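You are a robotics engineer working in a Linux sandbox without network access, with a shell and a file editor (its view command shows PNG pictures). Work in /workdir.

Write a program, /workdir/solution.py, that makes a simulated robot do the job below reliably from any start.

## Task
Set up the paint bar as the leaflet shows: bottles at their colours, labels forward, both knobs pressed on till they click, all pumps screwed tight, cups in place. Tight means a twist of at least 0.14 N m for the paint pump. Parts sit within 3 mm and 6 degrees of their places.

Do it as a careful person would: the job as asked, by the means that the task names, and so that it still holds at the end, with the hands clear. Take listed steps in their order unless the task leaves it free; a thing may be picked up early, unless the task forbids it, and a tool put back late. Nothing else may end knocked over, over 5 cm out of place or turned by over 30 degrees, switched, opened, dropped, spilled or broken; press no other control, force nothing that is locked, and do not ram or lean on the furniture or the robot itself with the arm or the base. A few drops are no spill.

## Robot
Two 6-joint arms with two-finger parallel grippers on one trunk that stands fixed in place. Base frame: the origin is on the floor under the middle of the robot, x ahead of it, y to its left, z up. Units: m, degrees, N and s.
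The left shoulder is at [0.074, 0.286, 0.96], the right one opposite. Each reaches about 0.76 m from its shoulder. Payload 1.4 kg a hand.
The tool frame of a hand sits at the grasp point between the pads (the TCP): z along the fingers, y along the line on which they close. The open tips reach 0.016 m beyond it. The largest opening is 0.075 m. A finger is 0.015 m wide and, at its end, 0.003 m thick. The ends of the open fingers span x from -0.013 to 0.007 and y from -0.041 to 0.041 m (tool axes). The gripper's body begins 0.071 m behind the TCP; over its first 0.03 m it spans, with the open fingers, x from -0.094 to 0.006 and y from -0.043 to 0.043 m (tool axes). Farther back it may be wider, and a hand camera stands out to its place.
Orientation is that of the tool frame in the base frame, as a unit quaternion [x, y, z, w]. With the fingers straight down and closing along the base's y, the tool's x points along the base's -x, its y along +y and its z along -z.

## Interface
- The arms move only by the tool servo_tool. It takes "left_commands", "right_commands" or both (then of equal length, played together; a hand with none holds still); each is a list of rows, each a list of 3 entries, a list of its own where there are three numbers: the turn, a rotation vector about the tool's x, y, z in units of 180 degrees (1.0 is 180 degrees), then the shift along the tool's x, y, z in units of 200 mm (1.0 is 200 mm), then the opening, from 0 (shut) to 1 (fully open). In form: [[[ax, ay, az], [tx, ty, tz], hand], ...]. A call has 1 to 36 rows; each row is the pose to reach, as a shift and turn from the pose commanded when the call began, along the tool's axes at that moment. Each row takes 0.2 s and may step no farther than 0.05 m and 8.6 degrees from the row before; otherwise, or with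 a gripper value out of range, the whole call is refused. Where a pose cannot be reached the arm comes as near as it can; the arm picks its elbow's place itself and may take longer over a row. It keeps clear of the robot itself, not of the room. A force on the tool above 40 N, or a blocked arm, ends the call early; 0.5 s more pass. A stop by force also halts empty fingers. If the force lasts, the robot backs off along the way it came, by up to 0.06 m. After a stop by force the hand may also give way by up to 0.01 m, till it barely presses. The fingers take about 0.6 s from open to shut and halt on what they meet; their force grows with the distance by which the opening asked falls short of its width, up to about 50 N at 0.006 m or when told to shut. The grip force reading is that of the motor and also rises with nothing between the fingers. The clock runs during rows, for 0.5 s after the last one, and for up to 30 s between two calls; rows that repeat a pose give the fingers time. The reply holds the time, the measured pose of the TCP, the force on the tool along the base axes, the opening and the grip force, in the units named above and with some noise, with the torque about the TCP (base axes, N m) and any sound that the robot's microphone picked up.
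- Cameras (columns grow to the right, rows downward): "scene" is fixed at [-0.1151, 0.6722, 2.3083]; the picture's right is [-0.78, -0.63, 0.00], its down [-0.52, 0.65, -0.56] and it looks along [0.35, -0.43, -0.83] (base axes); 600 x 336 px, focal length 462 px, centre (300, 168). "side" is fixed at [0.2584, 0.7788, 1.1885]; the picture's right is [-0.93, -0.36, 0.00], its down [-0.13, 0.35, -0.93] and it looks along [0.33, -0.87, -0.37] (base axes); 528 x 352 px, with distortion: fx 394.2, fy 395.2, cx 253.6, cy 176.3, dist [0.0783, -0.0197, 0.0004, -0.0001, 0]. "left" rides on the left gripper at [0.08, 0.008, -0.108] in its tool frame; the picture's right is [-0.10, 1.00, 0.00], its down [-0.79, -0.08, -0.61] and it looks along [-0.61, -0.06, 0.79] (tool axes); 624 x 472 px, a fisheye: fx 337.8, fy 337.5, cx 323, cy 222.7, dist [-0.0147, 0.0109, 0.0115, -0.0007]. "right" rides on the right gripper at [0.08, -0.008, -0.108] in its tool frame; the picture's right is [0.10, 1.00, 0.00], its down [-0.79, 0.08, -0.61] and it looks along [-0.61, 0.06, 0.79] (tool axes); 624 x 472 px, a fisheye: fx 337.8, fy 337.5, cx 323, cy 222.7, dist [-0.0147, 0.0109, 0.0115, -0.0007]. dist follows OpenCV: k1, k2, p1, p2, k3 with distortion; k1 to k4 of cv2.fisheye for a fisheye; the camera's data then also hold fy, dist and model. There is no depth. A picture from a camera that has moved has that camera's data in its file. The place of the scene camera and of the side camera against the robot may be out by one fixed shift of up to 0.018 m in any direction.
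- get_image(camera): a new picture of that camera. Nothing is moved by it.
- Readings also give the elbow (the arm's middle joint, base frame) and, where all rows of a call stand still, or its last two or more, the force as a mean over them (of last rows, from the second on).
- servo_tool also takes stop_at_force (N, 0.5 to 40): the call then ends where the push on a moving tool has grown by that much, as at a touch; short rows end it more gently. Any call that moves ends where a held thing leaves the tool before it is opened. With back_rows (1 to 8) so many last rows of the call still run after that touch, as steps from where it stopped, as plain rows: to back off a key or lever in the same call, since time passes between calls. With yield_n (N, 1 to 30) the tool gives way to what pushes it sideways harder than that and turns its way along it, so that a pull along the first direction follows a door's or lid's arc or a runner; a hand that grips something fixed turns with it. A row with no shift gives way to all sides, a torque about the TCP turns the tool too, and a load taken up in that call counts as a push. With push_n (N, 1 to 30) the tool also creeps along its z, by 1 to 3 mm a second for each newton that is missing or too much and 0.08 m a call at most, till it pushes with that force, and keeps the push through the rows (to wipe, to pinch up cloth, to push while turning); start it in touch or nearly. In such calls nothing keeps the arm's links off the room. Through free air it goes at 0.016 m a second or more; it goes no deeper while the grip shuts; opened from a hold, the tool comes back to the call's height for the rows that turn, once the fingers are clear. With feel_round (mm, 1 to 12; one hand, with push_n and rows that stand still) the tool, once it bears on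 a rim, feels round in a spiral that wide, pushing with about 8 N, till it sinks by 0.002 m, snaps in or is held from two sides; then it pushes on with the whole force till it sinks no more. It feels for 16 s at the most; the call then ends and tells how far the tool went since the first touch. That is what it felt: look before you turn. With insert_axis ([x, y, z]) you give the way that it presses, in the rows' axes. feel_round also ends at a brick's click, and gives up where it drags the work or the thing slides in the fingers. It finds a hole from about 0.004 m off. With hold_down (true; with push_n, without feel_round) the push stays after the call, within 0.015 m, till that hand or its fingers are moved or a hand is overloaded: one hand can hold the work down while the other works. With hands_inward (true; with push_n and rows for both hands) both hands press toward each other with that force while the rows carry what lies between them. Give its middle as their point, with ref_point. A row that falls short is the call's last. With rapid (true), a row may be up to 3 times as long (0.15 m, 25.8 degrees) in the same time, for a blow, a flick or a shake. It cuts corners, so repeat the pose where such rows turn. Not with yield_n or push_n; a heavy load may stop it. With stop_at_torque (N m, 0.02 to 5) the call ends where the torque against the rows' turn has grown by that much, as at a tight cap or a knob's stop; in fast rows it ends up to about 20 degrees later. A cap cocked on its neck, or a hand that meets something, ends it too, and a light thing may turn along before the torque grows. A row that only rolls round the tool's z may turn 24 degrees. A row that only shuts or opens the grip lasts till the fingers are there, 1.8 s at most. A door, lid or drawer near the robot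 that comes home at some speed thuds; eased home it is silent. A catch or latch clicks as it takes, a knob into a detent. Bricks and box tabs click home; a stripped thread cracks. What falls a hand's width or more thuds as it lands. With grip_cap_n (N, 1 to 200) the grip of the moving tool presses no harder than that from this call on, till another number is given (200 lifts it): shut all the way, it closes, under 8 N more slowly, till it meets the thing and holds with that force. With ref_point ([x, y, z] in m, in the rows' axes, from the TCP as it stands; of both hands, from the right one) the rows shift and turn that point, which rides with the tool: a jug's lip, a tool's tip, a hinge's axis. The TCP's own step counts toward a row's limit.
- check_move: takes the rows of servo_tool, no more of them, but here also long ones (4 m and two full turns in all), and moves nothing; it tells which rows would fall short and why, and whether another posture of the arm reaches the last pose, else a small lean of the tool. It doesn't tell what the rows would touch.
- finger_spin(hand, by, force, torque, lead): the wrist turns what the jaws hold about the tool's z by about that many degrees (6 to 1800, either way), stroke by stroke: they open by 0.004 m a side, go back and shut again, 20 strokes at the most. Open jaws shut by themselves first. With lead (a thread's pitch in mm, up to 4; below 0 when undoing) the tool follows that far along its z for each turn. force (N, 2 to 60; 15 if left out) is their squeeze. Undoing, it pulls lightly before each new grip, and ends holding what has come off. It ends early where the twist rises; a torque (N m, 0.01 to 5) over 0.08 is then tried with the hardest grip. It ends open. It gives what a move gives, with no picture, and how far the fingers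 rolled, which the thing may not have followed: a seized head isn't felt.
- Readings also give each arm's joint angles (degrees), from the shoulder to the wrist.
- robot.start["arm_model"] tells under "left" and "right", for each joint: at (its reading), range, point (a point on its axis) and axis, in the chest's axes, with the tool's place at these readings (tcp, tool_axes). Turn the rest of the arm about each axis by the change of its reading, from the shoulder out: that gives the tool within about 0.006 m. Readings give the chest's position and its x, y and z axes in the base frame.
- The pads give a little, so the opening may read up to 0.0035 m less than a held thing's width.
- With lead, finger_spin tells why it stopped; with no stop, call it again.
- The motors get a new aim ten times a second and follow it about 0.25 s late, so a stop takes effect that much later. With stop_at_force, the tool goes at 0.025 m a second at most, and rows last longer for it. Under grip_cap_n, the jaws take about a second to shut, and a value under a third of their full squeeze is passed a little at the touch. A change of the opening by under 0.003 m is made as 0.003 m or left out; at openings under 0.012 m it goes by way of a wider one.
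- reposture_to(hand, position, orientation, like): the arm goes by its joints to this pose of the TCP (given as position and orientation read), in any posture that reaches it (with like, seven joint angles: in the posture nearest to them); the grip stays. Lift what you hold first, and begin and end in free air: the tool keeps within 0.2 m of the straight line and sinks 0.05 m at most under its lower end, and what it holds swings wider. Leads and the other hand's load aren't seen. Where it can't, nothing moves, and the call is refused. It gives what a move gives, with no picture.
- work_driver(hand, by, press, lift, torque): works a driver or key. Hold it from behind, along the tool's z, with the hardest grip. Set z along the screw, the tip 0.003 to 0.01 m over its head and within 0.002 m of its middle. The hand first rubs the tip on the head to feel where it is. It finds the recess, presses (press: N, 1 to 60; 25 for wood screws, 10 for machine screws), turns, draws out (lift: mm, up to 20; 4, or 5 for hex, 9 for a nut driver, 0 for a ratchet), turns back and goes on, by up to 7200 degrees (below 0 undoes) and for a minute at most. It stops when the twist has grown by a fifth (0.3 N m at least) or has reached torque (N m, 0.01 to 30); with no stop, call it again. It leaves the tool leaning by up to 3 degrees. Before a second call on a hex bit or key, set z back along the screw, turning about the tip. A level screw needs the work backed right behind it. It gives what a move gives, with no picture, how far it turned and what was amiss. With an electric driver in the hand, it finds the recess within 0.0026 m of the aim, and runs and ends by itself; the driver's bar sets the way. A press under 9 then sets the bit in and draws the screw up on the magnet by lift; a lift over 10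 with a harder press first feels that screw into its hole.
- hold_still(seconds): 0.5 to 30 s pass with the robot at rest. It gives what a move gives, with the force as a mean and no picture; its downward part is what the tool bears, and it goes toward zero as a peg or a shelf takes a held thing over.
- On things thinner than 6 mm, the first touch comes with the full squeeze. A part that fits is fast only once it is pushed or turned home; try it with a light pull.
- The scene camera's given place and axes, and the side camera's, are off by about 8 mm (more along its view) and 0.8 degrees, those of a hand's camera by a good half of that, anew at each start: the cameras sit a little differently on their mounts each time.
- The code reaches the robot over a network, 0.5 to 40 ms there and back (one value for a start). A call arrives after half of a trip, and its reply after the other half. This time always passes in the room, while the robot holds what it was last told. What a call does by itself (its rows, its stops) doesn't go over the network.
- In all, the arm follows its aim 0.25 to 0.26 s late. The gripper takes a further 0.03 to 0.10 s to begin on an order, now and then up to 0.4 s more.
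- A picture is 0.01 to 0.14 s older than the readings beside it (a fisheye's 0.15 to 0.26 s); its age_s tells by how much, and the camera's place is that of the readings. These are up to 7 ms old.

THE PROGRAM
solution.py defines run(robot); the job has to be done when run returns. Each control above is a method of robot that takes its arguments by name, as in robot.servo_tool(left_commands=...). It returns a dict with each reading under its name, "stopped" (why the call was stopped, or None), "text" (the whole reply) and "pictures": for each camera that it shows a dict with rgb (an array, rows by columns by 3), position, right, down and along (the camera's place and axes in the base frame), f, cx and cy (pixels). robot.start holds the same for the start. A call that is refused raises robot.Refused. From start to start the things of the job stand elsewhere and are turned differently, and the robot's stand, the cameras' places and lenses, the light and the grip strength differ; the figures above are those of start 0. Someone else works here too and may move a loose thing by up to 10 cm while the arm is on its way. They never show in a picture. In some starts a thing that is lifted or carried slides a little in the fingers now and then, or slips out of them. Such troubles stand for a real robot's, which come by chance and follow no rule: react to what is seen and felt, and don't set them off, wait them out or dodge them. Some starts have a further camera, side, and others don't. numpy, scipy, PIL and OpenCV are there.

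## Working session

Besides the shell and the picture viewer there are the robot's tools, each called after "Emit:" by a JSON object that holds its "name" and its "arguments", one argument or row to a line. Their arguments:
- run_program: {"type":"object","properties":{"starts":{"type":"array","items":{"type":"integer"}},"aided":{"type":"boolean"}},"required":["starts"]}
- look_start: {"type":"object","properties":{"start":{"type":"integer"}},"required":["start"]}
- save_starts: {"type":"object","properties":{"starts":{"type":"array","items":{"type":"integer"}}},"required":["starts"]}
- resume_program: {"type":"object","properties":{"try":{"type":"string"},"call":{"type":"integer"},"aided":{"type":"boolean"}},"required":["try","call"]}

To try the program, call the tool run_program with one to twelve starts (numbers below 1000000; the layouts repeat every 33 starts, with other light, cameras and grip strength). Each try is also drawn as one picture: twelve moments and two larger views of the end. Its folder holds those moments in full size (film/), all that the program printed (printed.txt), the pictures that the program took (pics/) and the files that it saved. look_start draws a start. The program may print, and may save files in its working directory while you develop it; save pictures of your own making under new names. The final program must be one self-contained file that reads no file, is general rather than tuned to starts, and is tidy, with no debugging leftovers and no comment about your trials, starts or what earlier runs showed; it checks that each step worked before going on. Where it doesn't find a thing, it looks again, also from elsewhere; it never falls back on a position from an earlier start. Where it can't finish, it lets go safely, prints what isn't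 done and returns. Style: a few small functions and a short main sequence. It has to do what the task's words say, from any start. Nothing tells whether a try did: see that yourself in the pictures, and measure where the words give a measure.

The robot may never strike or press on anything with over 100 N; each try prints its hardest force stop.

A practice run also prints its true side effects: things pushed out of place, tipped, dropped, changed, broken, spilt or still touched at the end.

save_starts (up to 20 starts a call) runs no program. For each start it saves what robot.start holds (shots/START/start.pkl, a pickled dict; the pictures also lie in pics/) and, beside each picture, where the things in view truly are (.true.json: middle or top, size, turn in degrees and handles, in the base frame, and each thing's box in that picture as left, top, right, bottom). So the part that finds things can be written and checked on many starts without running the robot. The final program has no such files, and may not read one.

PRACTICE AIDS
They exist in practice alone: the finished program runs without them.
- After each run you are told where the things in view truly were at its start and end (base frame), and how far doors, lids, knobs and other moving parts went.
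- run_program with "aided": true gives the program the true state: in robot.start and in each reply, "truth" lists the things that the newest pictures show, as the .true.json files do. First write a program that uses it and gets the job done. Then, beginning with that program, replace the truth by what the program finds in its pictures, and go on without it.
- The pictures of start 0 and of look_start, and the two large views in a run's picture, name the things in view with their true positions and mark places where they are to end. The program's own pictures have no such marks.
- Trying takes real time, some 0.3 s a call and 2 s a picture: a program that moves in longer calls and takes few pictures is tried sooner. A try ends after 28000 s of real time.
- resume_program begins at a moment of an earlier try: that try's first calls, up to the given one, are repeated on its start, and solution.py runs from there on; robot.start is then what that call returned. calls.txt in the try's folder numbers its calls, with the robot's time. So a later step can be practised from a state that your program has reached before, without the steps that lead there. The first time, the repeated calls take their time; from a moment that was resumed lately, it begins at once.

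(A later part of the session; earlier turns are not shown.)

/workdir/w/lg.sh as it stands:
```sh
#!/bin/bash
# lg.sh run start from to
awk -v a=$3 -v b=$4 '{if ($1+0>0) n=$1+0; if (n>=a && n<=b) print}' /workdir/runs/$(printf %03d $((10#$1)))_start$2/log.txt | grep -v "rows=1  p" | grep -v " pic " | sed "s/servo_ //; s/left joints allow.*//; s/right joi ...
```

```bash
cd /workdir; ls runs/015_start11 | grep -v "^v_" ; W=170 bash w/lg.sh 15 11 665 740 | cut -c1-170 | head -70; cat src/65_grips.py src/68_seats.py
```

```text
calls.txt
ck_base.pkl
ck_blue3.pkl
ck_knob5.pkl
ck_knob5in.pkl
ck_knob6.pkl
ck_knob6in.pkl
ck_plate4.pkl
ck_pump7.pkl
ck_pump7in.pkl
ck_rail11.pkl
ck_red2.pkl
ck_survey.pkl
ck_trouble679.pkl
ck_trouble736.pkl
ck_trouble801.pkl
ck_white0.pkl
ck_yellow1.pkl
film
film.png
fr.pkl
log.txt
pics
printed.txt
solution.py
# look 665 r bas 0.54/105(0) rai 0.61/146(1)
## 21 rail true [ -1. -28. 29.] yaw -180 tilt 1 z [0.758, 0.78]
# rail true [ -1. -28. 29.] yaw -180 tilt 1 z [0.758, 0.78] | mine [ -1.5 -27.8 28.5] yaw 0.0 tilt 1.5
# [rail11] call 665 t=895 cpu=50
# take cup left cost 1.4 tilt 8 w 2 signs [0.]
666 t=901.1 r rows=25 p=[ 268.8 -474. 1030.1] F=[-0.8, 0.7, -0.2] w=75.0 err=[ 2. -0.4 0.1] 0.2 trim=[ 0.2 -0.1 0.3 -0.4 0.1 0.3] 
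667 t=902.0 l rows=1 {'grip_cap_n': 200} p=[344.4 5.5 819.5] F=[0.2, -0.2, -0.8] w=17.7 
668 t=903.7 l rows=5 p=[362.4 -51.1 904.4] F=[0.4, -0.6, -0.1] w=17.7 err=[-0.2 3.1 -3.7] 0.7 trim=[-0.2 0.1 -0.3 0.4 0.2 -0.2] 
669 t=906.0 l rows=9 p=[ 484.6 89.8 1008.8] F=[0.0, -2.0, 0.3] w=17.7 err=[-0. -1.1 3.3] 0.6 trim=[-0.2 0.1 -0. 0.2 0.2 -0.1] 
670 t=909.2 l rows=13 p=[353.8 308.6 825.3] F=[-0.6, 0.2, -0.4] w=17.7 err=[ 0. -2.9 1.8] 0.5 trim=[ 0. 0.2 0. 0.1 0.1 -0. ] 
# look 672 l cup 0.81/34(1)
673 t=911.2 l rows=3 p=[349.9 315.3 803.4] F=[-1.0, -0.2, 0.6] w=17.7 err=[-0.3 0.1 0.1] 0.2 trim=[ 0. 0.2 0.1 -0.1 -0. -0. ] 
# look 675 l cup 0.74/34(1)
676 t=913.2 l rows=3 p=[348.5 317.8 784. ] F=[0.3, 0.6, 0.5] w=17.7 err=[-0.6 -0.4 0.4] 0.3 trim=[ 0. 0.2 0.2 -0.4 -0.2 0.1] 
677 t=914.6 l rows=1 {'grip_cap_n': 8} p=[348. 317.6 783.9] F=[-0.8, -0.5, 1.3] w=6.0 
678 t=915.5 l rows=1 {'grip_cap_n': 200} p=[348. 318.2 783.9] F=[-0.6, 0.3, 0.7] w=18.0 
679 t=917.1 l rows=5 p=[350.8 312.5 823.2] F=[0.9, -0.3, -0.1] w=18.0 err=[-0.1 -0.8 -0.3] 0.1 trim=[ 0.1 0.2 0.2 -0.3 -0.2 0.1] 
## TROUBLE 679 the fingers missed the cup
# [trouble679] call 679 t=917 cpu=51
680 t=919.9 l rows=11 p=[ 267. 477.3 1028.9] F=[1.3, -0.3, 0.1] w=18.0 err=[ 0.2 3.7 -1.1] 0.5 trim=[-0.2 -0.6 0.3 -0.4 -0.2 0. ] 
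681 t=921.0 l rows=1 {'grip_cap_n': 200} p=[ 266.8 477. 1029.6] F=[-0.4, -0.3, 0.4] w=74.7 
682 t=923.0 l rows=7 p=[ 314.9 325.6 1017.3] F=[0.2, 0.2, 1.8] w=74.7 err=[ 0.8 -1.5 2.6] 0.9 trim=[-0.2 -0.4 0.3 -0.3 -0.3 0. ] 
685 t=926.7 l rows=12 p=[ 316.1 225.1 1026.8] F=[0.5, -0.5, -0.1] w=74.7 err=[-0.5 1. 1.6] 0.6 trim=[-0.2 0.2 0. -0.1 -0.3 0. ] 
688 t=929.3 l rows=6 p=[251.1 103.6 998.8] F=[0.1, 0.4, 0.2] w=74.7 err=[ 0.4 -0.1 -0. ] 0.5 trim=[-0.2 0.2 0.3 -0.3 -0.1 -0.3] 
691 t=932.1 l rows=7 p=[ 282.2 -42.8 1018.3] F=[0.0, -1.5, 0.5] w=74.7 err=[-1. -1.5 0.5] 0.5 trim=[-0.2 0.3 0.1 -0.2 -0.1 -0.1] 
694 t=935.8 l rows=12 p=[ 477.8 190.1 1037.5] F=[-0.7, 0.4, 0.1] w=74.7 err=[-0.3 0.5 1.3] 0.7 trim=[-0.2 0.5 -0. -0.1 -0.1 -0. ] 
697 t=938.8 l rows=8 p=[ 456.7 377. 1017.9] F=[-0.3, -0.2, 0.9] w=74.7 err=[-0.5 2.1 -2.5] 0.6 trim=[-0.2 0.5 -0. -0.2 -0.3 -0.1] 
700 t=941.4 l rows=6 p=[ 399.7 484.6 1003. ] F=[1.0, 0.3, -0.2] w=74.7 err=[ 0.1 1.5 -1.4] 0.5 trim=[-0.2 0.1 0.1 -0.1 -0.2 -0. ] 
703 t=944.0 l rows=6 p=[299.5 454.6 995.6] F=[0.7, 0.0, 0.8] w=74.7 err=[-0.5 0.7 -0.1] 0.2 trim=[-0.2 0.2 -0. 0.1 -0.2 -0.2] 
706 t=946.3 l rows=5 p=[ 267. 472.5 1029.8] F=[-0.6, 0.0, -0.8] w=74.7 err=[ 0.2 -1.1 -0.2] 0.4 trim=[-0.1 0.2 0. 0.1 -0.1 -0.1] 
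707 t=947.1 r rows=1 {'grip_cap_n': 200} p=[ 269.1 -475.2 1030.7] F=[0.3, 1.0, 0.7] w=75.0 
708 t=948.8 r rows=6 p=[ 332. -404.8 1019.6] F=[-0.3, -0.6, 1.2] w=75.0 err=[ 2.1 -0.1 -0.3] 0.4 trim=[ 0.1 -0.3 0.3 -0.3 0.1 0.3] 
711 t=952.4 r rows=11 p=[ 309.4 -252. 998.6] F=[0.7, 0.1, 0.8] w=75.0 err=[-2.3 -1.4 0.2] 0.2 trim=[ 0.2 -0.1 0.2 -0.3 0.1 0.3] 
714 t=955.8 r rows=10 p=[199.2 -40. 999.3] F=[0.2, -0.4, -0.3] w=75.0 err=[-1.1 1. -1.3] 0.4 trim=[ 0.2 -0. -0.3 -0.2 0.1 0.3] 
717 t=958.5 r rows=7 p=[ 349.7 -48.7 1040. ] F=[-0.8, 0.2, -0.5] w=75.0 err=[0.6 2.1 2.5] 0.5 trim=[ 0. -0. -0.2 -0.1 0.1 0.3] 
720 t=961.7 r rows=9 p=[ 433.3 -140.1 1026.8] F=[-0.5, -0.5, -0.6] w=75.0 err=[-0.5 -0.2 -0.2] 0.2 trim=[ 0. 0.1 -0.2 -0.2 0. 0.2] 
723 t=965.1 r rows=10 p=[ 490.3 -385.3 1031.2] F=[-2.6, 0.8, -0.7] w=75.0 err=[ 0.4 -2. 3.2] 0.5 trim=[ 0.1 0. -0. -0.3 0.1 0.1] 
726 t=968.3 r rows=9 p=[ 344.8 -558.1 1023.8] F=[0.9, -0.3, -0.3] w=75.0 err=[ 1.3 -2.4 -1.4] 0.4 trim=[ 0.1 -0.3 -0. -0.1 0. 0. ] 
729 t=970.8 r rows=6 p=[ 311.5 -439.1 1025.5] F=[-0.3, -0.8, -0.6] w=75.0 err=[ 2.1 -0.1 3.5] 0.4 trim=[ 0.1 -0.6 0.3 -0.3 0.1 0.1] 
732 t=973.6 r rows=7 p=[ 264.9 -472.5 1032.4] F=[0.0, 0.1, 0.2] w=75.0 err=[-1.9 1.1 2.4] 0.1 trim=[ 0.1 -0.4 0.3 -0.4 0.1 0.1] 
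# recovered []
# take cup left cost 1.4 tilt 8 w 2 signs [0.]
733 t=977.2 l rows=1 {'grip_cap_n': 200} p=[ 267.2 473.2 1030.5] F=[-0.6, -0.5, -1.0] w=18.6 
734 t=980.0 l rows=11 p=[351.5 312. 824.7] F=[-0.1, -0.2, 1.5] w=18.6 err=[-0.9 -0. 1.6] 0.2 trim=[-0.1 0.4 0. -0.3 -0.2 -0.2] 
# look 736 l cup 0.00/34!(0)
## TROUBLE 736 the cup is not where it was
# [trouble736] call 736 t=981 cpu=54
737 t=983.6 l rows=11 p=[ 269. 473.9 1030. ] F=[-0.5, 0.1, -0.8] w=18.6 err=[2.2 0.3 0. ] 0.4 trim=[ 0. -0.2 0.2 -0.3 -0.2 0.3] 
738 t=984.8 l rows=1 {'grip_cap_n': 200} p=[ 268.9 473.7 1030.8] F=[0.0, -0.2, 0.3] w=75.0 
739 t=986.6 l rows=6 p=[ 331.2 363.8 1010.6] F=[-0.2, 0.5, 0.9] w=75.0 err=[ 0.1 -0.9 0.9] 0.6 trim=[ 0.1 -0.1 0.1 -0.3 -0.1 0.3] 
# ---------------------------------------------------------------- ways to hold the things

GRIP = np.dtype([("pose", float, (4, 4)), ("width", float), ("opening", float), ("cost", float), ("final", bool)])
ROUND = np.arange(0, 360, 10)


def grips(point, depth, width, opening, azimuths, tilts, rolls=(0, 180), best=0, cost=0.0, final=True):
    """Grips in a thing's own axes (mm, degrees), with the finger tips this deep past the point.
    The point is turned by each azimuth. Those that are not final only serve to lay the thing elsewhere."""
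    azimuth, tilt, roll = grid(azimuths, tilts, rolls)
    found = np.zeros(len(tilt), GRIP)
    points = rot(2, rad(azimuth)) @ np.array(point) / 1e3
    found["pose"] = tool_pose(points, rad(azimuth), rad(tilt), rad(roll)) @ at(z=depth / 1e3 - 0.016)
    found["width"], found["opening"], found["final"] = width / 1e3, opening / 1e3, final
    found["cost"] = cost + abs(tilt - best) / 60
    return found


def usable(shape, *families):
    """The grips in which the hand, but for its finger tips, is clear of the thing."""
    found = np.concatenate(families)
    balls = hand_balls(found["width"] + 0.004)
    free = clearance([(shape, np.eye(4))], apply(found["pose"], balls[..., :3]), balls[..., 3])
    return found[((free > np.clip(-0.1 * balls[..., 2] - 0.002, 0.0005, 0.01)) | (balls[..., 2] > 0.004)).all(1)]


GRIPS = {
    "base": usable(BASE, *[grips((way * BACK_ROW, 0, 24), 9, 16.6, 42, [90 * way], (0, 15, 30, 45)) for way in (1, -1)],
                   *[grips((x, way * 61.4, 24), 9, 11.3, 36, [90 - 90 * way], (0, 15, 30, 45), cost=0.5) for way in (1, -1) for x in (33, -33)]),
    **{colour: usable(BOTTLES[colour], *[grips((0, 0, 121), 10, 22, 50, ROUND, [tilt], best=20) for tilt in (0, 15, 30, 45, 60, 75, 88)])
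       for colour in COLOURS},
    "plate": usable(PLATE, grips((0, 0, 4), 5, 42, 62, (0, 180), (0, 10, 20, 30, 45))),
    "knob": usable(KNOB, *[grips((0, 0, 3), depth, 18.4, 36, ROUND, np.arange(0, 140, 15), best=45, cost=cost) for depth, cost in ((6.5, 0), (3.5, 0.5))],
                   grips((0, 0, 0), 5, 29, 44, ROUND, [90], (90, 270), best=90, cost=1, final=False)),
    "pump": usable(PUMP, *[grips((0, 0, z), depth, 33, 50, ROUND, np.arange(0, 130, 10), best=30, cost=cost) for z, depth, cost in ((0, 9, 0), (2, 4, 0.4))],
                   *[grips((0, 0, z), 4.5, width, width + 18, ROUND, np.arange(30, 151, 15), best=90, cost=cost, final=False)
                     for z, width, cost in ((-22, 12, 0.5), (-55, 6, 1), (-78, 6, 1.2), (-100, 6, 1.5), (30, 21, 1))],
                   grips((-12, 0, 0), 4, 18, 28, ROUND, [90], (90, 270), best=90, cost=1, final=False)),
    "rail": usable(RAIL, grips((0, 0, 10), 4, 46, 66, (0, 180), (0, 15, 30, 45), final=False),
                   grips((2, 0, 16), 6, 32, 44, (90, 270), (0, 20, 40, 45, 50), best=45),
                   *[grips((x, y, 16), 6, 6, 20, (0, 180), (0, 15, 30), cost=0.5) for x in (33, -33) for y in (20, -20)]),
    "cup": usable(CUP, grips((-18.6, 0, 31), 10, 1.5, 18, ROUND, [8], (90, 270), best=8)),
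}
# Grips from above, with the wrist over the thing, to press it on or to turn it.
WORKING_GRIPS = {
    "knob": usable(KNOB, grips((0, 0, 6), 8, 18.4, 34, ROUND, (5, 15, 25), [0], best=15)),
    "pump": usable(PUMP, grips((0, 0, 3), 5, 33, 47, ROUND, (5, 15, 25, 35), [0], best=15)),
}


# Where each thing belongs on the base: its poses there, how far it sinks into its seat, its foot,
# and for a thing that is hooked in by a corner, that corner (in the base's axes).
Seat = namedtuple("Seat", "name poses depth foot corner", defaults=[0.0, None])
POCKET_FLOOR, RECESS_FLOOR = 0.008, 0.019
STATION_XS, POST_XS = np.array(STATIONS) / 1e3, np.array(POSTS) / 1e3
SEATS = (
    *[Seat(colour, at([x], BACK_ROW / 1e3, POCKET_FLOOR), 0.024 - POCKET_FLOOR, corner=(0.024, -0.024)) for colour, x in zip(COLOURS, STATION_XS)],
    Seat("plate", at(0, BACK_ROW / 1e3, 0.1175) @ turns(2), 0.0335),
    *[Seat("knob", at(x, BACK_ROW / 1e3, 0.1405) @ turns(36), 0.025, -0.0145) for x in POST_XS],
    *[Seat("pump", at(x, BACK_ROW / 1e3, 0.146) @ turns(36), 0.107, -0.1075) for x in STATION_XS],
    Seat("rail", at(0, FRONT_ROW / 1e3, RECESS_FLOOR) @ turns(2), 0.024 - RECESS_FLOOR, corner=(0.13, -0.023)),
    *[Seat("cup", at(x, FRONT_ROW / 1e3, RECESS_FLOOR + 0.005) @ turns(12), 0.011) for x in STATION_XS[::-1]],
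)
PARTS = {seat.name for seat in SEATS}
```

```bash
cd /workdir; W=150 bash w/lg.sh 15 17 208 294 | sed 's/trim=\[[^]]*\]//' | grep -v "^[0-9].*rows=[23] "
```

```text
# look 208 r bas 0.55/199(1) red 0.69/89(3)
## 34 red true [33. 31. 76.] yaw 0 tilt 0 z [0.748, 0.884] | min
# red true [33. 31. 76.] yaw 0 tilt 0 z [0.748, 0.884] | mine [29.2 30.4 74.4] yaw -0.0 tilt 0.6
# [red2] call 208 t=261 cpu=29
# take blue left cost 1.5 tilt 30 w 22 signs [ 1.7 0. -0.3 -2.8]
209 t=266.9 r rows=25 p=[ 265.8 -472.6 1032.6] F=[-0.8, -0.9, -1.1] w=74.9 err=[-1. 1. 2.6] 0.6  
210 t=267.6 l rows=1 {'grip_cap_n': 200} p=[387. -67.7 899.3] F=[0.5, -0.5, -0.4] w=49.9 
212 t=271.8 l rows=12 p=[528.2 207. 961.2] F=[0.5, -0.3, -1.2] w=49.9 err=[-2.1 0.4 3.9] 0.3  
213 t=273.7 l rows=7 p=[511.5 375.9 916.7] F=[-0.4, 0.4, -0.1] w=49.9 err=[-1.3 1.6 3.9] 0.7  
# look 215 l blu 0.57/96(1)
# look 218 l blu 0.55/98(1)
221 t=279.9 l rows=1 {'grip_cap_n': 200} p=[531.9 391.4 878.4] F=[-0.6, -0.8, 0.6] w=23.4 
222 t=281.5 l rows=5 p=[533.1 392.3 905.3] F=[0.2, -0.5, -3.1] w=23.4 err=[ 1.4 1. -3.2] 0.3  
# look 224 l blu 0.55/77(2)
# width 23.4 blue true [-418. 130. 100.] yaw 100 tilt 1 z [0.771, 0.908] | mine [-421. 131.2 100.5] yaw 100.2 tilt 0.9
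225 t=287.0 l rows=12 p=[ 531.6 136.3 1065.1] F=[-2.4, 1.0, -4.4] w=23.4 err=[-1.3 -2.1 4.5] 0.6  
226 t=289.8 l rows=11 p=[ 384.9 -92.7 1044.3] F=[-1.3, 0.6, -3.8] w=23.4 err=[-0.8 -1.8 2.4] 0.5  
227 t=291.6 l rows=6 p=[ 337.7 -166.1 957.1] F=[1.7, -0.8, -1.5] w=23.4 err=[ 4. -1.1 1.1] 0.3  
228 t=293.2 l rows=5 p=[ 417.3 -128.3 974.8] F=[-0.9, -0.7, -2.7] w=23.4 err=[-0.5 1.5 -9.2] 0.6  
229 t=294.5 l rows=4 p=[ 427.6 -143.8 909.8] F=[0.2, -0.2, -2.2] w=23.4 err=[ 0. -1.4 -2.6] 0.3  
230 t=295.3 r rows=1 {'grip_cap_n': 200} p=[ 266. -473.4 1033.7] F=[0.3, 0.8, 0.4] w=74.9 
231 t=298.6 r rows=13 p=[ 351.8 -191.6 977.9] F=[0.5, 0.4, 0.2] w=74.9 err=[-0.7 2.7 1.2] 0.6  
# look 235 l bas 0.60/36(2) blu 0.45/65(1)
# look 237 r bas 0.55/213(2) blu 0.63/48(2)
# look 241 l bas 0.66/22(1) blu 0.48/68(1)
# look 243 r bas 0.51/227(1) blu 0.54/43(2)
# look 246 l bas 0.69/27(0) blu 0.48/67(1)
# look 248 r bas 0.52/221(0) blu 0.60/46(1)
249 t=310.4 l rows=4 p=[ 417.5 -154.8 906.7] F=[0.3, -0.3, -1.9] w=23.4 err=[-0.1 -0.7 0.6] 0.8  
252 t=313.1 l rows=7 p=[ 417.5 -154.9 906.7] F=[-1.0, 1.0, -1.8] w=23.4 err=[ 0.3 -0.3 8.5] 0.9  P[-0. -0. -1.]
253 t=314.0 l rows=8 p=[ 417.5 -154.9 906.7] F=[-1.1, 0.3, -3.2] w=23.4 err=[ 2.9 2.3 10.5] 0.9  P[-1. -1. -1.]
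# hook 0 sunk -3.8 [-1. 1.1 19.8]
254 t=315.8 l rows=6 p=[ 418.1 -154. 911.2] F=[-0.1, 0.7, -2.8] w=23.4 err=[ 4.1 2.6 15. ] 1.4  P[-1. -1. -1.]
# hook 1 sunk -8.3 [-1.4 2.1 24.3]
255 t=318.8 l rows=12 p=[ 419.1 -155.9 898.7] F=[1.8, -0.8, -1.3] w=23.4 err=[3.9 1.9 2.5] 1.2  P[-1. -1. -1.]
# hook -1 sunk 4.2 [-1.4 0.8 11.8]
256 t=321.9 l rows=13 p=[ 418.9 -154.5 899. ] F=[0.9, -0.8, -2.7] w=23.4 err=[4.1 0.4 2.7] 2.2  P[-1. -1. -1.]
# hook 2 sunk 3.8 [-1.7 2.5 12.2]
257 t=325.2 l rows=14 p=[ 418.5 -157.4 903.1] F=[-0.1, -0.6, -3.1] w=23.4 err=[2.9 1.1 6.9] 1.5  P[-1. -1. -1.]
# hook -2 sunk -0.3 [ 0.6 -1.8 16.3]
258 t=326.8 l rows=5 p=[ 442.1 -133.1 908.5] F=[0.9, -1.4, -2.2] w=23.4 err=[14. 11. 2.4] 2.0  
# look 262 l bas 0.65/27(1) blu 0.49/66(1)
# look 264 r bas 0.52/225(0) blu 0.62/56(2)
265 t=332.2 l rows=4 p=[ 416.9 -154. 914.1] F=[-1.2, 1.6, -3.2] w=23.4 err=[-0.4 0.5 7.2] 1.1  
268 t=334.6 l rows=10 p=[ 416.8 -154.1 914.1] F=[-0.8, 1.4, -2.8] w=23.4 err=[-0.5 0.6 15.3] 1.2  P[-0. -0. -1.]
269 t=335.6 l rows=11 p=[ 416.4 -154.4 914.1] F=[-0.3, 0.8, -3.3] w=23.4 err=[ 1.7 2.9 17.2] 1.2  P[-1. -1. -1.]
# hook 0 sunk -10.4 [ 0. 0.8 26.4]
270 t=338.2 l rows=10 p=[ 416.2 -152.9 909.8] F=[0.7, -0.3, -2.4] w=23.4 err=[ 2.1 3.7 12.9] 1.5  P[-1. -1. -1.]
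# hook 1 sunk -6.3 [-1.8 0.3 22.3]
271 t=340.3 l rows=8 p=[ 418. -158.1 922.8] F=[-0.8, 2.3, -3.4] w=23.4 err=[ 2.8 -0.2 26. ] 1.9  P[-1. -1. -1.]
# hook -1 sunk -18.9 [ 4.4 2.9 34.9]
272 t=344.9 l rows=21 p=[ 416.5 -152.9 918.5] F=[0.6, 0.8, -2.2] w=23.4 err=[ 2.6 2.8 21.7] 2.3  P[-1. -1. -1.]
# hook 2 sunk -15.1 [-0.5 1.1 31.1]
273 t=348.2 l rows=14 p=[ 416.4 -157.1 921.7] F=[-1.8, 2.4, -3.3] w=23.4 err=[ 0.6 1.4 25. ] 2.5  P[-1. -1. -1.]
# hook -2 sunk -18.2 [ 3.4 -2.7 34.2]
274 t=350.0 l rows=6 p=[ 443.5 -135. 936.7] F=[1.3, -1.4, -2.2] w=23.4 err=[15.3 9.1 30.2] 2.1  
275 t=351.3 l rows=4 p=[ 429.3 -140.6 903.5] F=[0.7, -0.8, -2.2] w=23.4 err=[ 1.1 3.5 -3. ] 0.6  
# look 278 l bas 0.65/29(0) blu 0.48/66(1)
# look 280 r bas 0.53/226(0) blu 0.67/57(1)
284 t=357.8 l rows=10 p=[ 417. -155.1 914. ] F=[-0.8, 1.1, -2.2] w=23.4 err=[-0.1 -0.4 15.4] 1.4  P[-0. -0. -1.]
285 t=358.8 l rows=11 p=[ 417. -155.1 914. ] F=[-0.6, 0.8, -2.7] w=23.4 err=[ 2.5 2.2 17.3] 1.4  P[-1. -1. -1.]
# hook 0 sunk -10.6 [ 1.3 1.4 26.6]
286 t=361.1 l rows=9 p=[ 416.6 -154.4 912.1] F=[0.6, -0.8, -2.0] w=23.4 err=[ 2.7 2.3 15.4] 1.5  P[-1. -1. -1.]
# hook 1 sunk -8.8 [ 0.6 0.8 24.8]
287 t=363.5 l rows=9 p=[ 417.9 -156.3 919.1] F=[0.2, 0.5, -2.0] w=23.4 err=[ 2.9 1.6 22.5] 1.7  P[-1. -1. -1.]
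# hook -1 sunk -15.6 [ 3.8 0.3 31.6]
288 t=367.6 l rows=18 p=[ 418.1 -151.5 909.8] F=[0.8, -1.7, -2.4] w=23.4 err=[ 2.8 3. 13.2] 1.2  P[-1. -1. -1.]
# hook 2 sunk -6.6 [-2.1 2.2 22.6]
289 t=371.0 l rows=14 p=[ 418. -158.3 921.4] F=[-2.0, 1.8, -3.5] w=23.4 err=[ 1.9 -0.2 24.9] 2.2  P[-1. -1. -1.]
# hook -2 sunk -17.9 [ 6.5 0.3 33.9]
290 t=372.7 l rows=6 p=[ 442.2 -134.2 929.1] F=[1.7, -2.0, -1.0] w=23.4 err=[14.1 10. 22.7] 1.6  
## TROUBLE 290 the blue does not go into its seat
# [trouble290] call 290 t=373 cpu=33
# look 292 l blu 0.51/66(0)
## TROUBLE 292 the left arm finds no free way
# [trouble292] call 292 t=374 cpu=35
# look 294 l blu 0.51/66(0)
## TROUBLE 294 the left arm finds no free way
# [trouble294] call 294 t=376 cpu=36
```

```bash
cd /workdir; sed -n '/^249 /,/^256 /p' runs/015_start17/log.txt | cut -c1-420; grep -h -o "w=[0-9.]* .* err" runs/015_start*/log.txt | sed 's/w=[0-9.]* //; s/[0-9.]\+/N/g' | sort | uniq -c | sort -rn | head -20; sed -n 250,256p runs/015_start17/calls.txt | cut -c1-300; cat src/70_planning.py src/75_looking.py
```

```text
249 t=310.4 servo_ l rows=4  p=[ 417.5 -154.8  906.7] F=[0.3, -0.3, -1.9] M=[-0.03, 0.03, -0.02] w=23.4   err=[-0.1 -0.7  0.6] 0.8 trim=[-0.2  0.6 -0.1  0.7 -0.4 -0.2] 
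250 t=311.2 servo_ l rows=2  p=[ 417.6 -154.7  906.6] F=[-0.2, 1.8, -3.1] M=[-0.07, -0.01, 0.0] w=23.4   err=[ 0.4 -0.2  0.4] 0.9 trim=[-0.2  0.3  0.7  0.2 -0.4 -0.1] 
251 t=312.1 servo_ l rows=2  p=[ 417.5 -154.8  906.7] F=[-0.6, 0.7, -2.7] M=[-0.05, -0.03, 0.0] w=23.4   err=[ 0.2 -0.4  0.5] 0.9 trim=[-0.2 -0.   0.7 -0.3 -0.4 -0. ] 
252 t=313.1 servo_ l rows=7  p=[ 417.5 -154.9  906.7] F=[-1.0, 1.0, -1.8] M=[-0.02, 0.01, -0.01] w=23.4   err=[ 0.3 -0.3  8.5] 0.9 trim=[-0.2 -0.   0.7 -0.3 -0.4 -0. ] P[-0. -0. -1.]
253 t=314.0 servo_ l rows=8  p=[ 417.5 -154.9  906.7] F=[-1.1, 0.3, -3.2] M=[-0.06, -0.01, -0.02] w=23.4   err=[ 2.9  2.3 10.5] 0.9 trim=[-0.2 -0.   0.7 -0.3 -0.4 -0. ] P[-1. -1. -1.]
#  hook 0 sunk -3.8 [-1.   1.1 19.8]
254 t=315.8 servo_ l rows=6  p=[ 418.1 -154.   911.2] F=[-0.1, 0.7, -2.8] M=[-0.03, 0.01, -0.06] w=23.4   err=[ 4.1  2.6 15. ] 1.4 trim=[-0.2 -0.   0.7 -0.3 -0.4 -0. ] P[-1. -1. -1.]
#  hook 1 sunk -8.3 [-1.4  2.1 24.3]
255 t=318.8 servo_ l rows=12  p=[ 419.1 -155.9  898.7] F=[1.8, -0.8, -1.3] M=[0.02, 0.0, 0.07] w=23.4   err=[3.9 1.9 2.5] 1.2 trim=[-0.2 -0.   0.7 -0.3 -0.4 -0. ] P[-1. -1. -1.]
#  hook -1 sunk 4.2 [-1.4  0.8 11.8]
256 t=321.9 servo_ l rows=13  p=[ 418.9 -154.5  899. ] F=[0.9, -0.8, -2.7] M=[-0.04, 0.0, -0.07] w=23.4   err=[4.1 0.4 2.7] 2.2 trim=[-0.2 -0.   0.7 -0.3 -0.4 -0. ] P[-1. -1. -1.]
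    575   err
    303  stops so far: N err
      3 stopped in row N (left hand): the arm was blocked; the commanded pose  stops so far: N err
      2  heard: snap err
250 311.2 s servo_tool
251 312.1 s servo_tool
252 313.1 s servo_tool
253 314.0 s servo_tool
254 315.8 s servo_tool
255 318.8 s servo_tool
256 321.9 s servo_tool
# ---------------------------------------------------------------- planning

Plan = namedtuple("Plan", "cost arm grip place")
NO_PLAN = Plan(np.inf, None, None, None)
BACK_OFF = at(z=-0.04)


def strain(qs):
    """A cost for coming near the joints' ends."""
    room = joint_room(qs)
    return np.where(room > rad(3), 0.12 / np.maximum(room, 0.01), np.inf)


def tightness(arm, solids, qs, widths):
    """A cost for coming near the solids; the finger tips may come nearest."""
    centres, radii = arm.balls(qs, widths)
    allowance = np.minimum(0.002 + 0.11 * norm(centres[..., :1, :] - centres, axis=-1), 0.018)
    allowance[..., len(FINGER_BALLS):2 * len(FINGER_BALLS)] = allowance[..., :len(FINGER_BALLS)]
    share = (clearance(solids, centres, radii) / allowance).min(-1)
    return np.where(share > 0.4, 1 / np.clip(share, 0.4, 2), np.inf)


def rate(world, arm, thing, places, grips, lift, enough=150):
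    """What it costs to take or put the thing at each place with each grip, till enough ways are found: (places, grips)."""
    rated, tools = np.full((len(places), len(grips)), np.inf), places[:, None] @ grips["pose"]
    outermost = hand_balls(grips["opening"])[:, OUTERMOST]
    lowest = ((outermost[..., :3] * tools[..., None, 2, :3]).sum(-1) - outermost[..., 3]).min(-1) + tools[..., 2, 3]
    some = np.argwhere((lowest > TABLE) & (joint_room(arm.joints.solve(tools)) > 0))
    tools, grips = tools[tuple(some.T)], grips[some[:, 1]]
    qs = arm.joints.solve(np.stack([tools, tools @ BACK_OFF, shifted(tools, UP * lift), shifted(tools, UP * lift / 2)], 1))
    costs = strain(qs).max(-1) + np.where(abs(qs - qs[:, :1]).max((-1, -2)) < 1, 0, np.inf)
    widths, solids = np.stack([grips[key] for key in ("opening", "opening", "width", "width")], 1), world.obstacles(thing, *world.arms)
    order = best_of(costs + grips["cost"], 2400)
    for part in np.split(order, np.arange(300, len(order), 300)):
        if len(part) and np.isfinite(rated).sum() < enough:
            rated[tuple(some[part].T)] = costs[part] + tightness(arm, solids, qs[part], widths[part]).max(-1)
    return rated


def pick_lift(thing):
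    """How far a thing is raised straight up: a pump that hangs must clear its hole."""
    if thing.name == "pump" and lean(thing.pose) < 1:
        return 0.125
    return 0.01 if thing.name in ("pump", "knob") else 0.03


def free_places(world, thing, keep_out=(), count=120, tries=9000):
    """Random poses in which the thing could rest on the table or a tray, well clear of the others."""
    rng, shape, middle = world.rng, thing.shape, world.base.pose[1, 3]
    rests = lying(0) @ at(yaw=rad([-61, 61])) if thing.name == "pump" else np.array([group[0] for group in thing.kind.rests])
    yaws = np.where(rng.random(tries) < 0.4, rng.choice((0, np.pi), tries), rng.uniform(-np.pi, np.pi, tries))
    places = at(world.edge + rng.uniform(0.04, 0.32, tries), middle + rng.uniform(-0.5, 0.5, tries), 0, yaws) @ rng.choice(rests, tries)
    skins = apply(places, shape.skin[::1 + len(shape.skin) // 40])
    floors = world.floor(np.concatenate([skins + (x, y, 0) for x, y in ((0.012, 0.012), (-0.012, -0.012))], 1))
    level = (np.ptp(floors, axis=1) == 0) & (skins[..., 0].min(1) > world.edge + 0.02) & (abs(skins[..., 1] - middle).max(1) < 0.52)
    places = shifted(places[level], np.outer(floors[level, 0] - apply(places[level], shape.skin)[..., 2].min(1), UP))
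    solids = world.solids(thing, *world.arms, *world.named("left tray", "right tray"))
    return places[clearance([*solids, *keep_out], apply(places, shape.skin[::1 + len(shape.skin) // 60])).min(1) > 0.018][:count]


def best_of(costs, count):
    return np.argsort(costs)[:min(count, np.isfinite(costs).sum())]


def plans(world, thing, places, lift, final):
    """The best way to bring the thing to each of the places in one go."""
    found = [Plan(np.inf, None, None, place) for place in places]
    for arm in world.arms:
        grips = GRIPS[thing.name][GRIPS[thing.name]["final"] >= final]
        taking = rate(world, arm, thing, thing.pose[None], grips, pick_lift(thing))[0] + grips["cost"]
        if len(some := best_of(taking, 120 if final else 30)):
            costs = rate(world, arm, thing, places, grips[some], lift) + taking[some]
            found = [Plan(row.min(), arm, grips[some[row.argmin()]], old.place) if row.min() < old.cost else old
                     for row, old in zip(costs, found)]
    return found


def plan_move(world, thing, seats, lift):
    """The best way to bring the thing to one of its seats or, failing that, to a place from which it can get there."""
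    direct = min(plans(world, thing, seats, lift, True), key=lambda plan: plan.cost)
    if direct.cost < 7:
        return direct, True
    steps = sorted((plan for plan in plans(world, thing, free_places(world, thing), 0.03, False) if plan.arm), key=lambda plan: plan.cost)[:60]
    if not steps:
        return direct, True
    onward = np.full(len(steps), 20.0)
    for arm in world.arms:
        grips = GRIPS[thing.name][GRIPS[thing.name]["final"]]
        putting = rate(world, arm, thing, seats[::1 + len(seats) // 12], grips, lift).min(0) + grips["cost"]
        if len(some := best_of(putting, 100)):
            costs = rate(world, arm, thing, np.array([plan.place for plan in steps]), grips[some], 0.03) + putting[some]
            onward = np.minimum(onward, costs.min(1))
    totals = onward + [0.5 * plan.cost for plan in steps]
    return (direct, True) if direct.cost < totals.min() + 1 else (steps[totals.argmin()], False)


def plan_stroke(world, thing, grips, way, lift):
    """The grip with which the thing can be moved farthest along a way from where it is, and that part of the way."""
    best = NO_PLAN
    for arm in world.arms:
        some = grips[best_of(rate(world, arm, thing, thing.pose[None], grips, lift)[0], 60)]
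        costs = rate(world, arm, thing, way, some, 0.01, np.inf)
        costs[1:][abs(np.diff(arm.joints.solve(way[:, None] @ some["pose"]), axis=0)).max(-1) > 0.4] = np.inf
        for grip, column in zip(some, costs.T):
            count = np.cumprod(column < 4).sum()
            if count > 1 and (cost := len(way) - count + grip["cost"] + column[:count].mean()) < best.cost:
                best = Plan(cost, arm, grip, way[:count])
    return best


def upright(arm, qs):
    """The nearest joint readings at which the arm's load does not lean."""
    tools = arm.joints.place(qs)
    axis = (tools @ arm.load.local)[..., :3, 2]
    turn = unit(np.cross(axis, UP)) * np.arccos(np.clip(axis[..., 2:], -1, 1))
    return arm.joints.solve(nudged(tools, np.concatenate([turn, 0 * turn], -1)))


class Router:
    """Finds a way for an arm and its load between two postures, by straight legs between a few stops."""

    def __init__(self, world, arm, goal):
        self.arm, self.rng, self.solids = arm, world.rng, world.obstacles(arm, arm.load)
        self.level = arm.load and arm.load.name in (*COLOURS, "plate", "rail", "cup")
        self.ends = np.array([arm.joints.q, goal])
        self.end_centres, radii = self.balls(self.ends)
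        self.end_room = clearance(self.solids, self.end_centres, radii)

    def balls(self, qs):
        centres, radii = self.arm.balls(qs)
        if not self.arm.load:
            return centres, radii
        skin = self.arm.load.shape.skin[::1 + len(self.arm.load.shape.skin) // 90]
        return np.concatenate([centres, apply(self.arm.joints.place(qs) @ self.arm.load.local, skin)], 1), np.r_[radii, 0 * skin[:, 0]]

    def free(self, qs):
        """Whether the postures keep a margin, which may shrink towards what the two ends have."""
        centres, radii = self.balls(qs)
        near_ends = np.minimum(0.7 * self.end_room, self.end_room - 0.002) + 7 * self.margin * norm(centres[:, None] - self.end_centres, axis=-1)
        fits = (clearance(self.solids, centres, radii) > np.minimum(near_ends.min(1), self.margin)).all(1)
        return fits & (joint_room(qs) > min(rad(1), joint_room(self.ends).min() - 0.01))

    def leg(self, a, b):
        path = np.linspace(a, b, int(abs(b - a) @ (30, 30, 22, 14, 10, 8)) + 3)
        if self.level:
            level, shares = upright(self.arm, path), np.linspace(0, 1, len(path))[:, None]
            path = level + (1 - shares) * (a - level[0]) + shares * (b - level[-1])
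        if abs(np.diff(path, axis=0)).max() < 0.25 and self.free(path[::4]).all() and self.free(path).all():
            return path[1:]

    def stops(self, count):
        """The two ends, postures raised and drawn back from them, and random ones in between."""
        tools = self.arm.joints.place(self.ends)
        inward = unit((shoulder(self.arm.side) - tools[:, :3, 3]) * (1, 1, 0))
        near = [shifted(tools, UP * up + inward * back) for up in (0.04, 0.08, 0.13) for back in (0, up / 2)] + [tools @ at(z=-back) for back in (0.04, 0.09)]
        shares = np.clip(self.rng.uniform(-0.5, 1.5, (count, 1)), 0, 1)
        drawn = self.ends[0] + shares * (self.ends[1] - self.ends[0]) + self.rng.normal(size=(count, 6)) * self.rng.uniform(0.03, 0.5, (count, 1))
        drawn[:, 1] -= self.rng.uniform(0, 0.5, count) ** 2
        qs = np.r_[self.arm.joints.solve(np.concatenate(near)), drawn]
        qs = upright(self.arm, qs) if self.level else qs
        return np.r_[self.ends, qs[self.free(qs)]]

    def route(self):
        for count, self.margin in ((30, 0.022), (120, 0.018), (120, 0.011), (300, 0.006)):
            stops, legs = self.stops(count), {}
            lengths = cdist(*[stops * (3, 3, 2, 1.5, 1, 1)] * 2) ** 1.1 + 0.6
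            for _ in range(3 * count):
                before, way = dijkstra(lengths, indices=1, return_predecessors=True)[1], [0]
                while before[way[-1]] >= 0:
                    way.append(before[way[-1]])
                pairs = list(zip(way, way[1:]))
                for pair in pairs:
                    if pair not in legs:
                        legs[pair] = self.leg(*stops[list(pair)])
                    if legs[pair] is None:
                        lengths[pair] = lengths[pair[::-1]] = np.inf
                        break
                else:
                    if pairs:
                        return [legs[pair] for pair in pairs]
                    break


def viewpoints(world, arm, points, solids, liking, keep_out):
    """Joint readings from which the arm's camera sees the points well, the best first.
    liking(sights, distances) gives a cost for the directions and lengths of the lines of sight."""
    azimuth, tilt, roll, distance = grid(rad(np.arange(0, 360, 20)), rad([0, 20, 40, 60]), rad(np.arange(-90, 91, 45)), (0.17, 0.22, 0.28, 0.36))
    tools = tool_pose(np.zeros(3), azimuth, tilt, roll)
    sights = tools[:, :3, :3] @ unit(np.array([-0.25, 0, 1]))
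    eyes = points.mean(0) - distance[:, None] * sights
    qs = arm.joints.solve(shifted(tools, eyes - apply(tools, arm.camera.local[:3, 3])))
    costs = 0.3 * strain(qs) + liking(sights, distance) + 0.05 * norm(qs - arm.joints.q, axis=1)
    some = best_of(costs, 400)
    some = some[clearance([*world.obstacles(arm), *keep_out], *arm.balls(qs[some])).min(1) > 0.025][:40]
    hidden = np.array([1 - unhidden(eyes[k], points, solids).mean() for k in some])
    return qs[some[np.argsort(costs[some] + 4 * hidden)]]


# ---------------------------------------------------------------- getting about and looking

# Postures from which the hands' cameras survey the table: azimuth, reach, height, tilt, roll. The last is for rest.
SURVEY = ((10, 0.27, 1.03, 8, -10), (-20, 0.27, 1.03, 8, 10), (-50, 0.27, 1.03, 8, -35), (-50, 0.4, 1.04, 25, -10),
          (-20, 0.4, 1.04, 25, -35), (10, 0.4, 1.04, 25, 25), (40, 0.4, 1.04, 25, 55), (40, 0.27, 1.03, 8, 20))


def posture(arm, azimuth, reach, height, tilt, roll):
    azimuth, roll = SIDES[arm.side] * rad([azimuth, roll])
    p = shoulder(arm.side) * (1, 1, 0) + (reach * np.cos(azimuth), reach * np.sin(azimuth), height)
    return inverse(arm.side, tool_pose(p, azimuth, rad(tilt), roll))


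def travel(world, arm, goal):
    if abs(goal - arm.joints.q).max() < 0.02:
        return
    legs = Router(world, arm, goal).route()
    if legs is None:
        raise Trouble(f"the {arm.side} arm finds no free way")
    for leg in legs:
        if stopped := arm.follow(leg):
            raise Trouble(f"the {arm.side} arm was stopped on its way ({stopped})")


def park(world, *arms):
    for arm in arms:
        travel(world, arm, posture(arm, *SURVEY[-1]))


def survey(world):
    """Looks the table over, each time from somewhat other places, and finds the things that are not known."""
    park(world, *world.arms)
    views = []
    for arm in world.arms:
        arm.grip(WIDEST)
        for stop in SURVEY:
            varied = posture(arm, *stop + world.rng.uniform((-12, -0.02, -0.04, 0, -25), (12, 0.04, 0, 12, 25)))
            usual = not world.base or joint_room(varied) < 0.05 or clearance(world.obstacles(arm), *arm.balls(varied)).min() < 0.02
            travel(world, arm, posture(arm, *stop) if usual else varied)
            views.append(world.snap(arm))
        park(world, arm)
    world.find_all(views)


def go_to_see(world, arm, points, solids, liking, keep_out=()):
    for q in viewpoints(world, arm, points, solids, liking, keep_out)[:3]:
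        try:
            return travel(world, arm, q)
        except Trouble:
            continue


def examine(world, thing):
    """Looks at a loose thing from close by, from further sides while it is not clear which way round it lies."""
    arm = world.arms[int(thing.middle[1] < 0)]
    park(world, world.other(arm))
    earlier = np.zeros((1, 3))
    for _ in range(4):
        faces = thing.doubtful_faces

        def liking(sights, distances):
            return 6 * distances + np.maximum(sights @ earlier.T - 0.6, 0).max(1) * 5 + (3 * (sights @ faces.T).min(1) if len(faces) else 0)

        go_to_see(world, arm, apply(thing.pose, thing.shape.skin), world.solids(thing, *world.arms), liking)
        proved = thing in world.look(arm, thing)
        thing.orient()
        earlier = np.r_[earlier, [unit(thing.middle - arm.camera.pose[:3, 3])]]
        if proved and not len(thing.doubtful_faces):
            return


def watch(world, arm, points, tools):
    """Brings the other arm's camera to where it sees these points across the first one's line of sight,
    and leaves that one room for these poses."""
    own = unit((points.mean(0) - arm.camera.pose[:3, 3]) * (1, 1, 0.3))
    watcher = world.other(arm)
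    watcher.grip(WIDEST)
    go_to_see(world, watcher, points, world.solids(watcher, arm.load, world.base),
              lambda sights, distances: 5 * distances + 0.5 * abs(sights @ own) + 3 * abs(sights[:, 2] + 0.7),
              [(Balls(*arm.balls(q)), np.eye(4)) for q in arm.joints.solve(tools)])
    return watcher
```

View /workdir/runs/015_start17/film.png

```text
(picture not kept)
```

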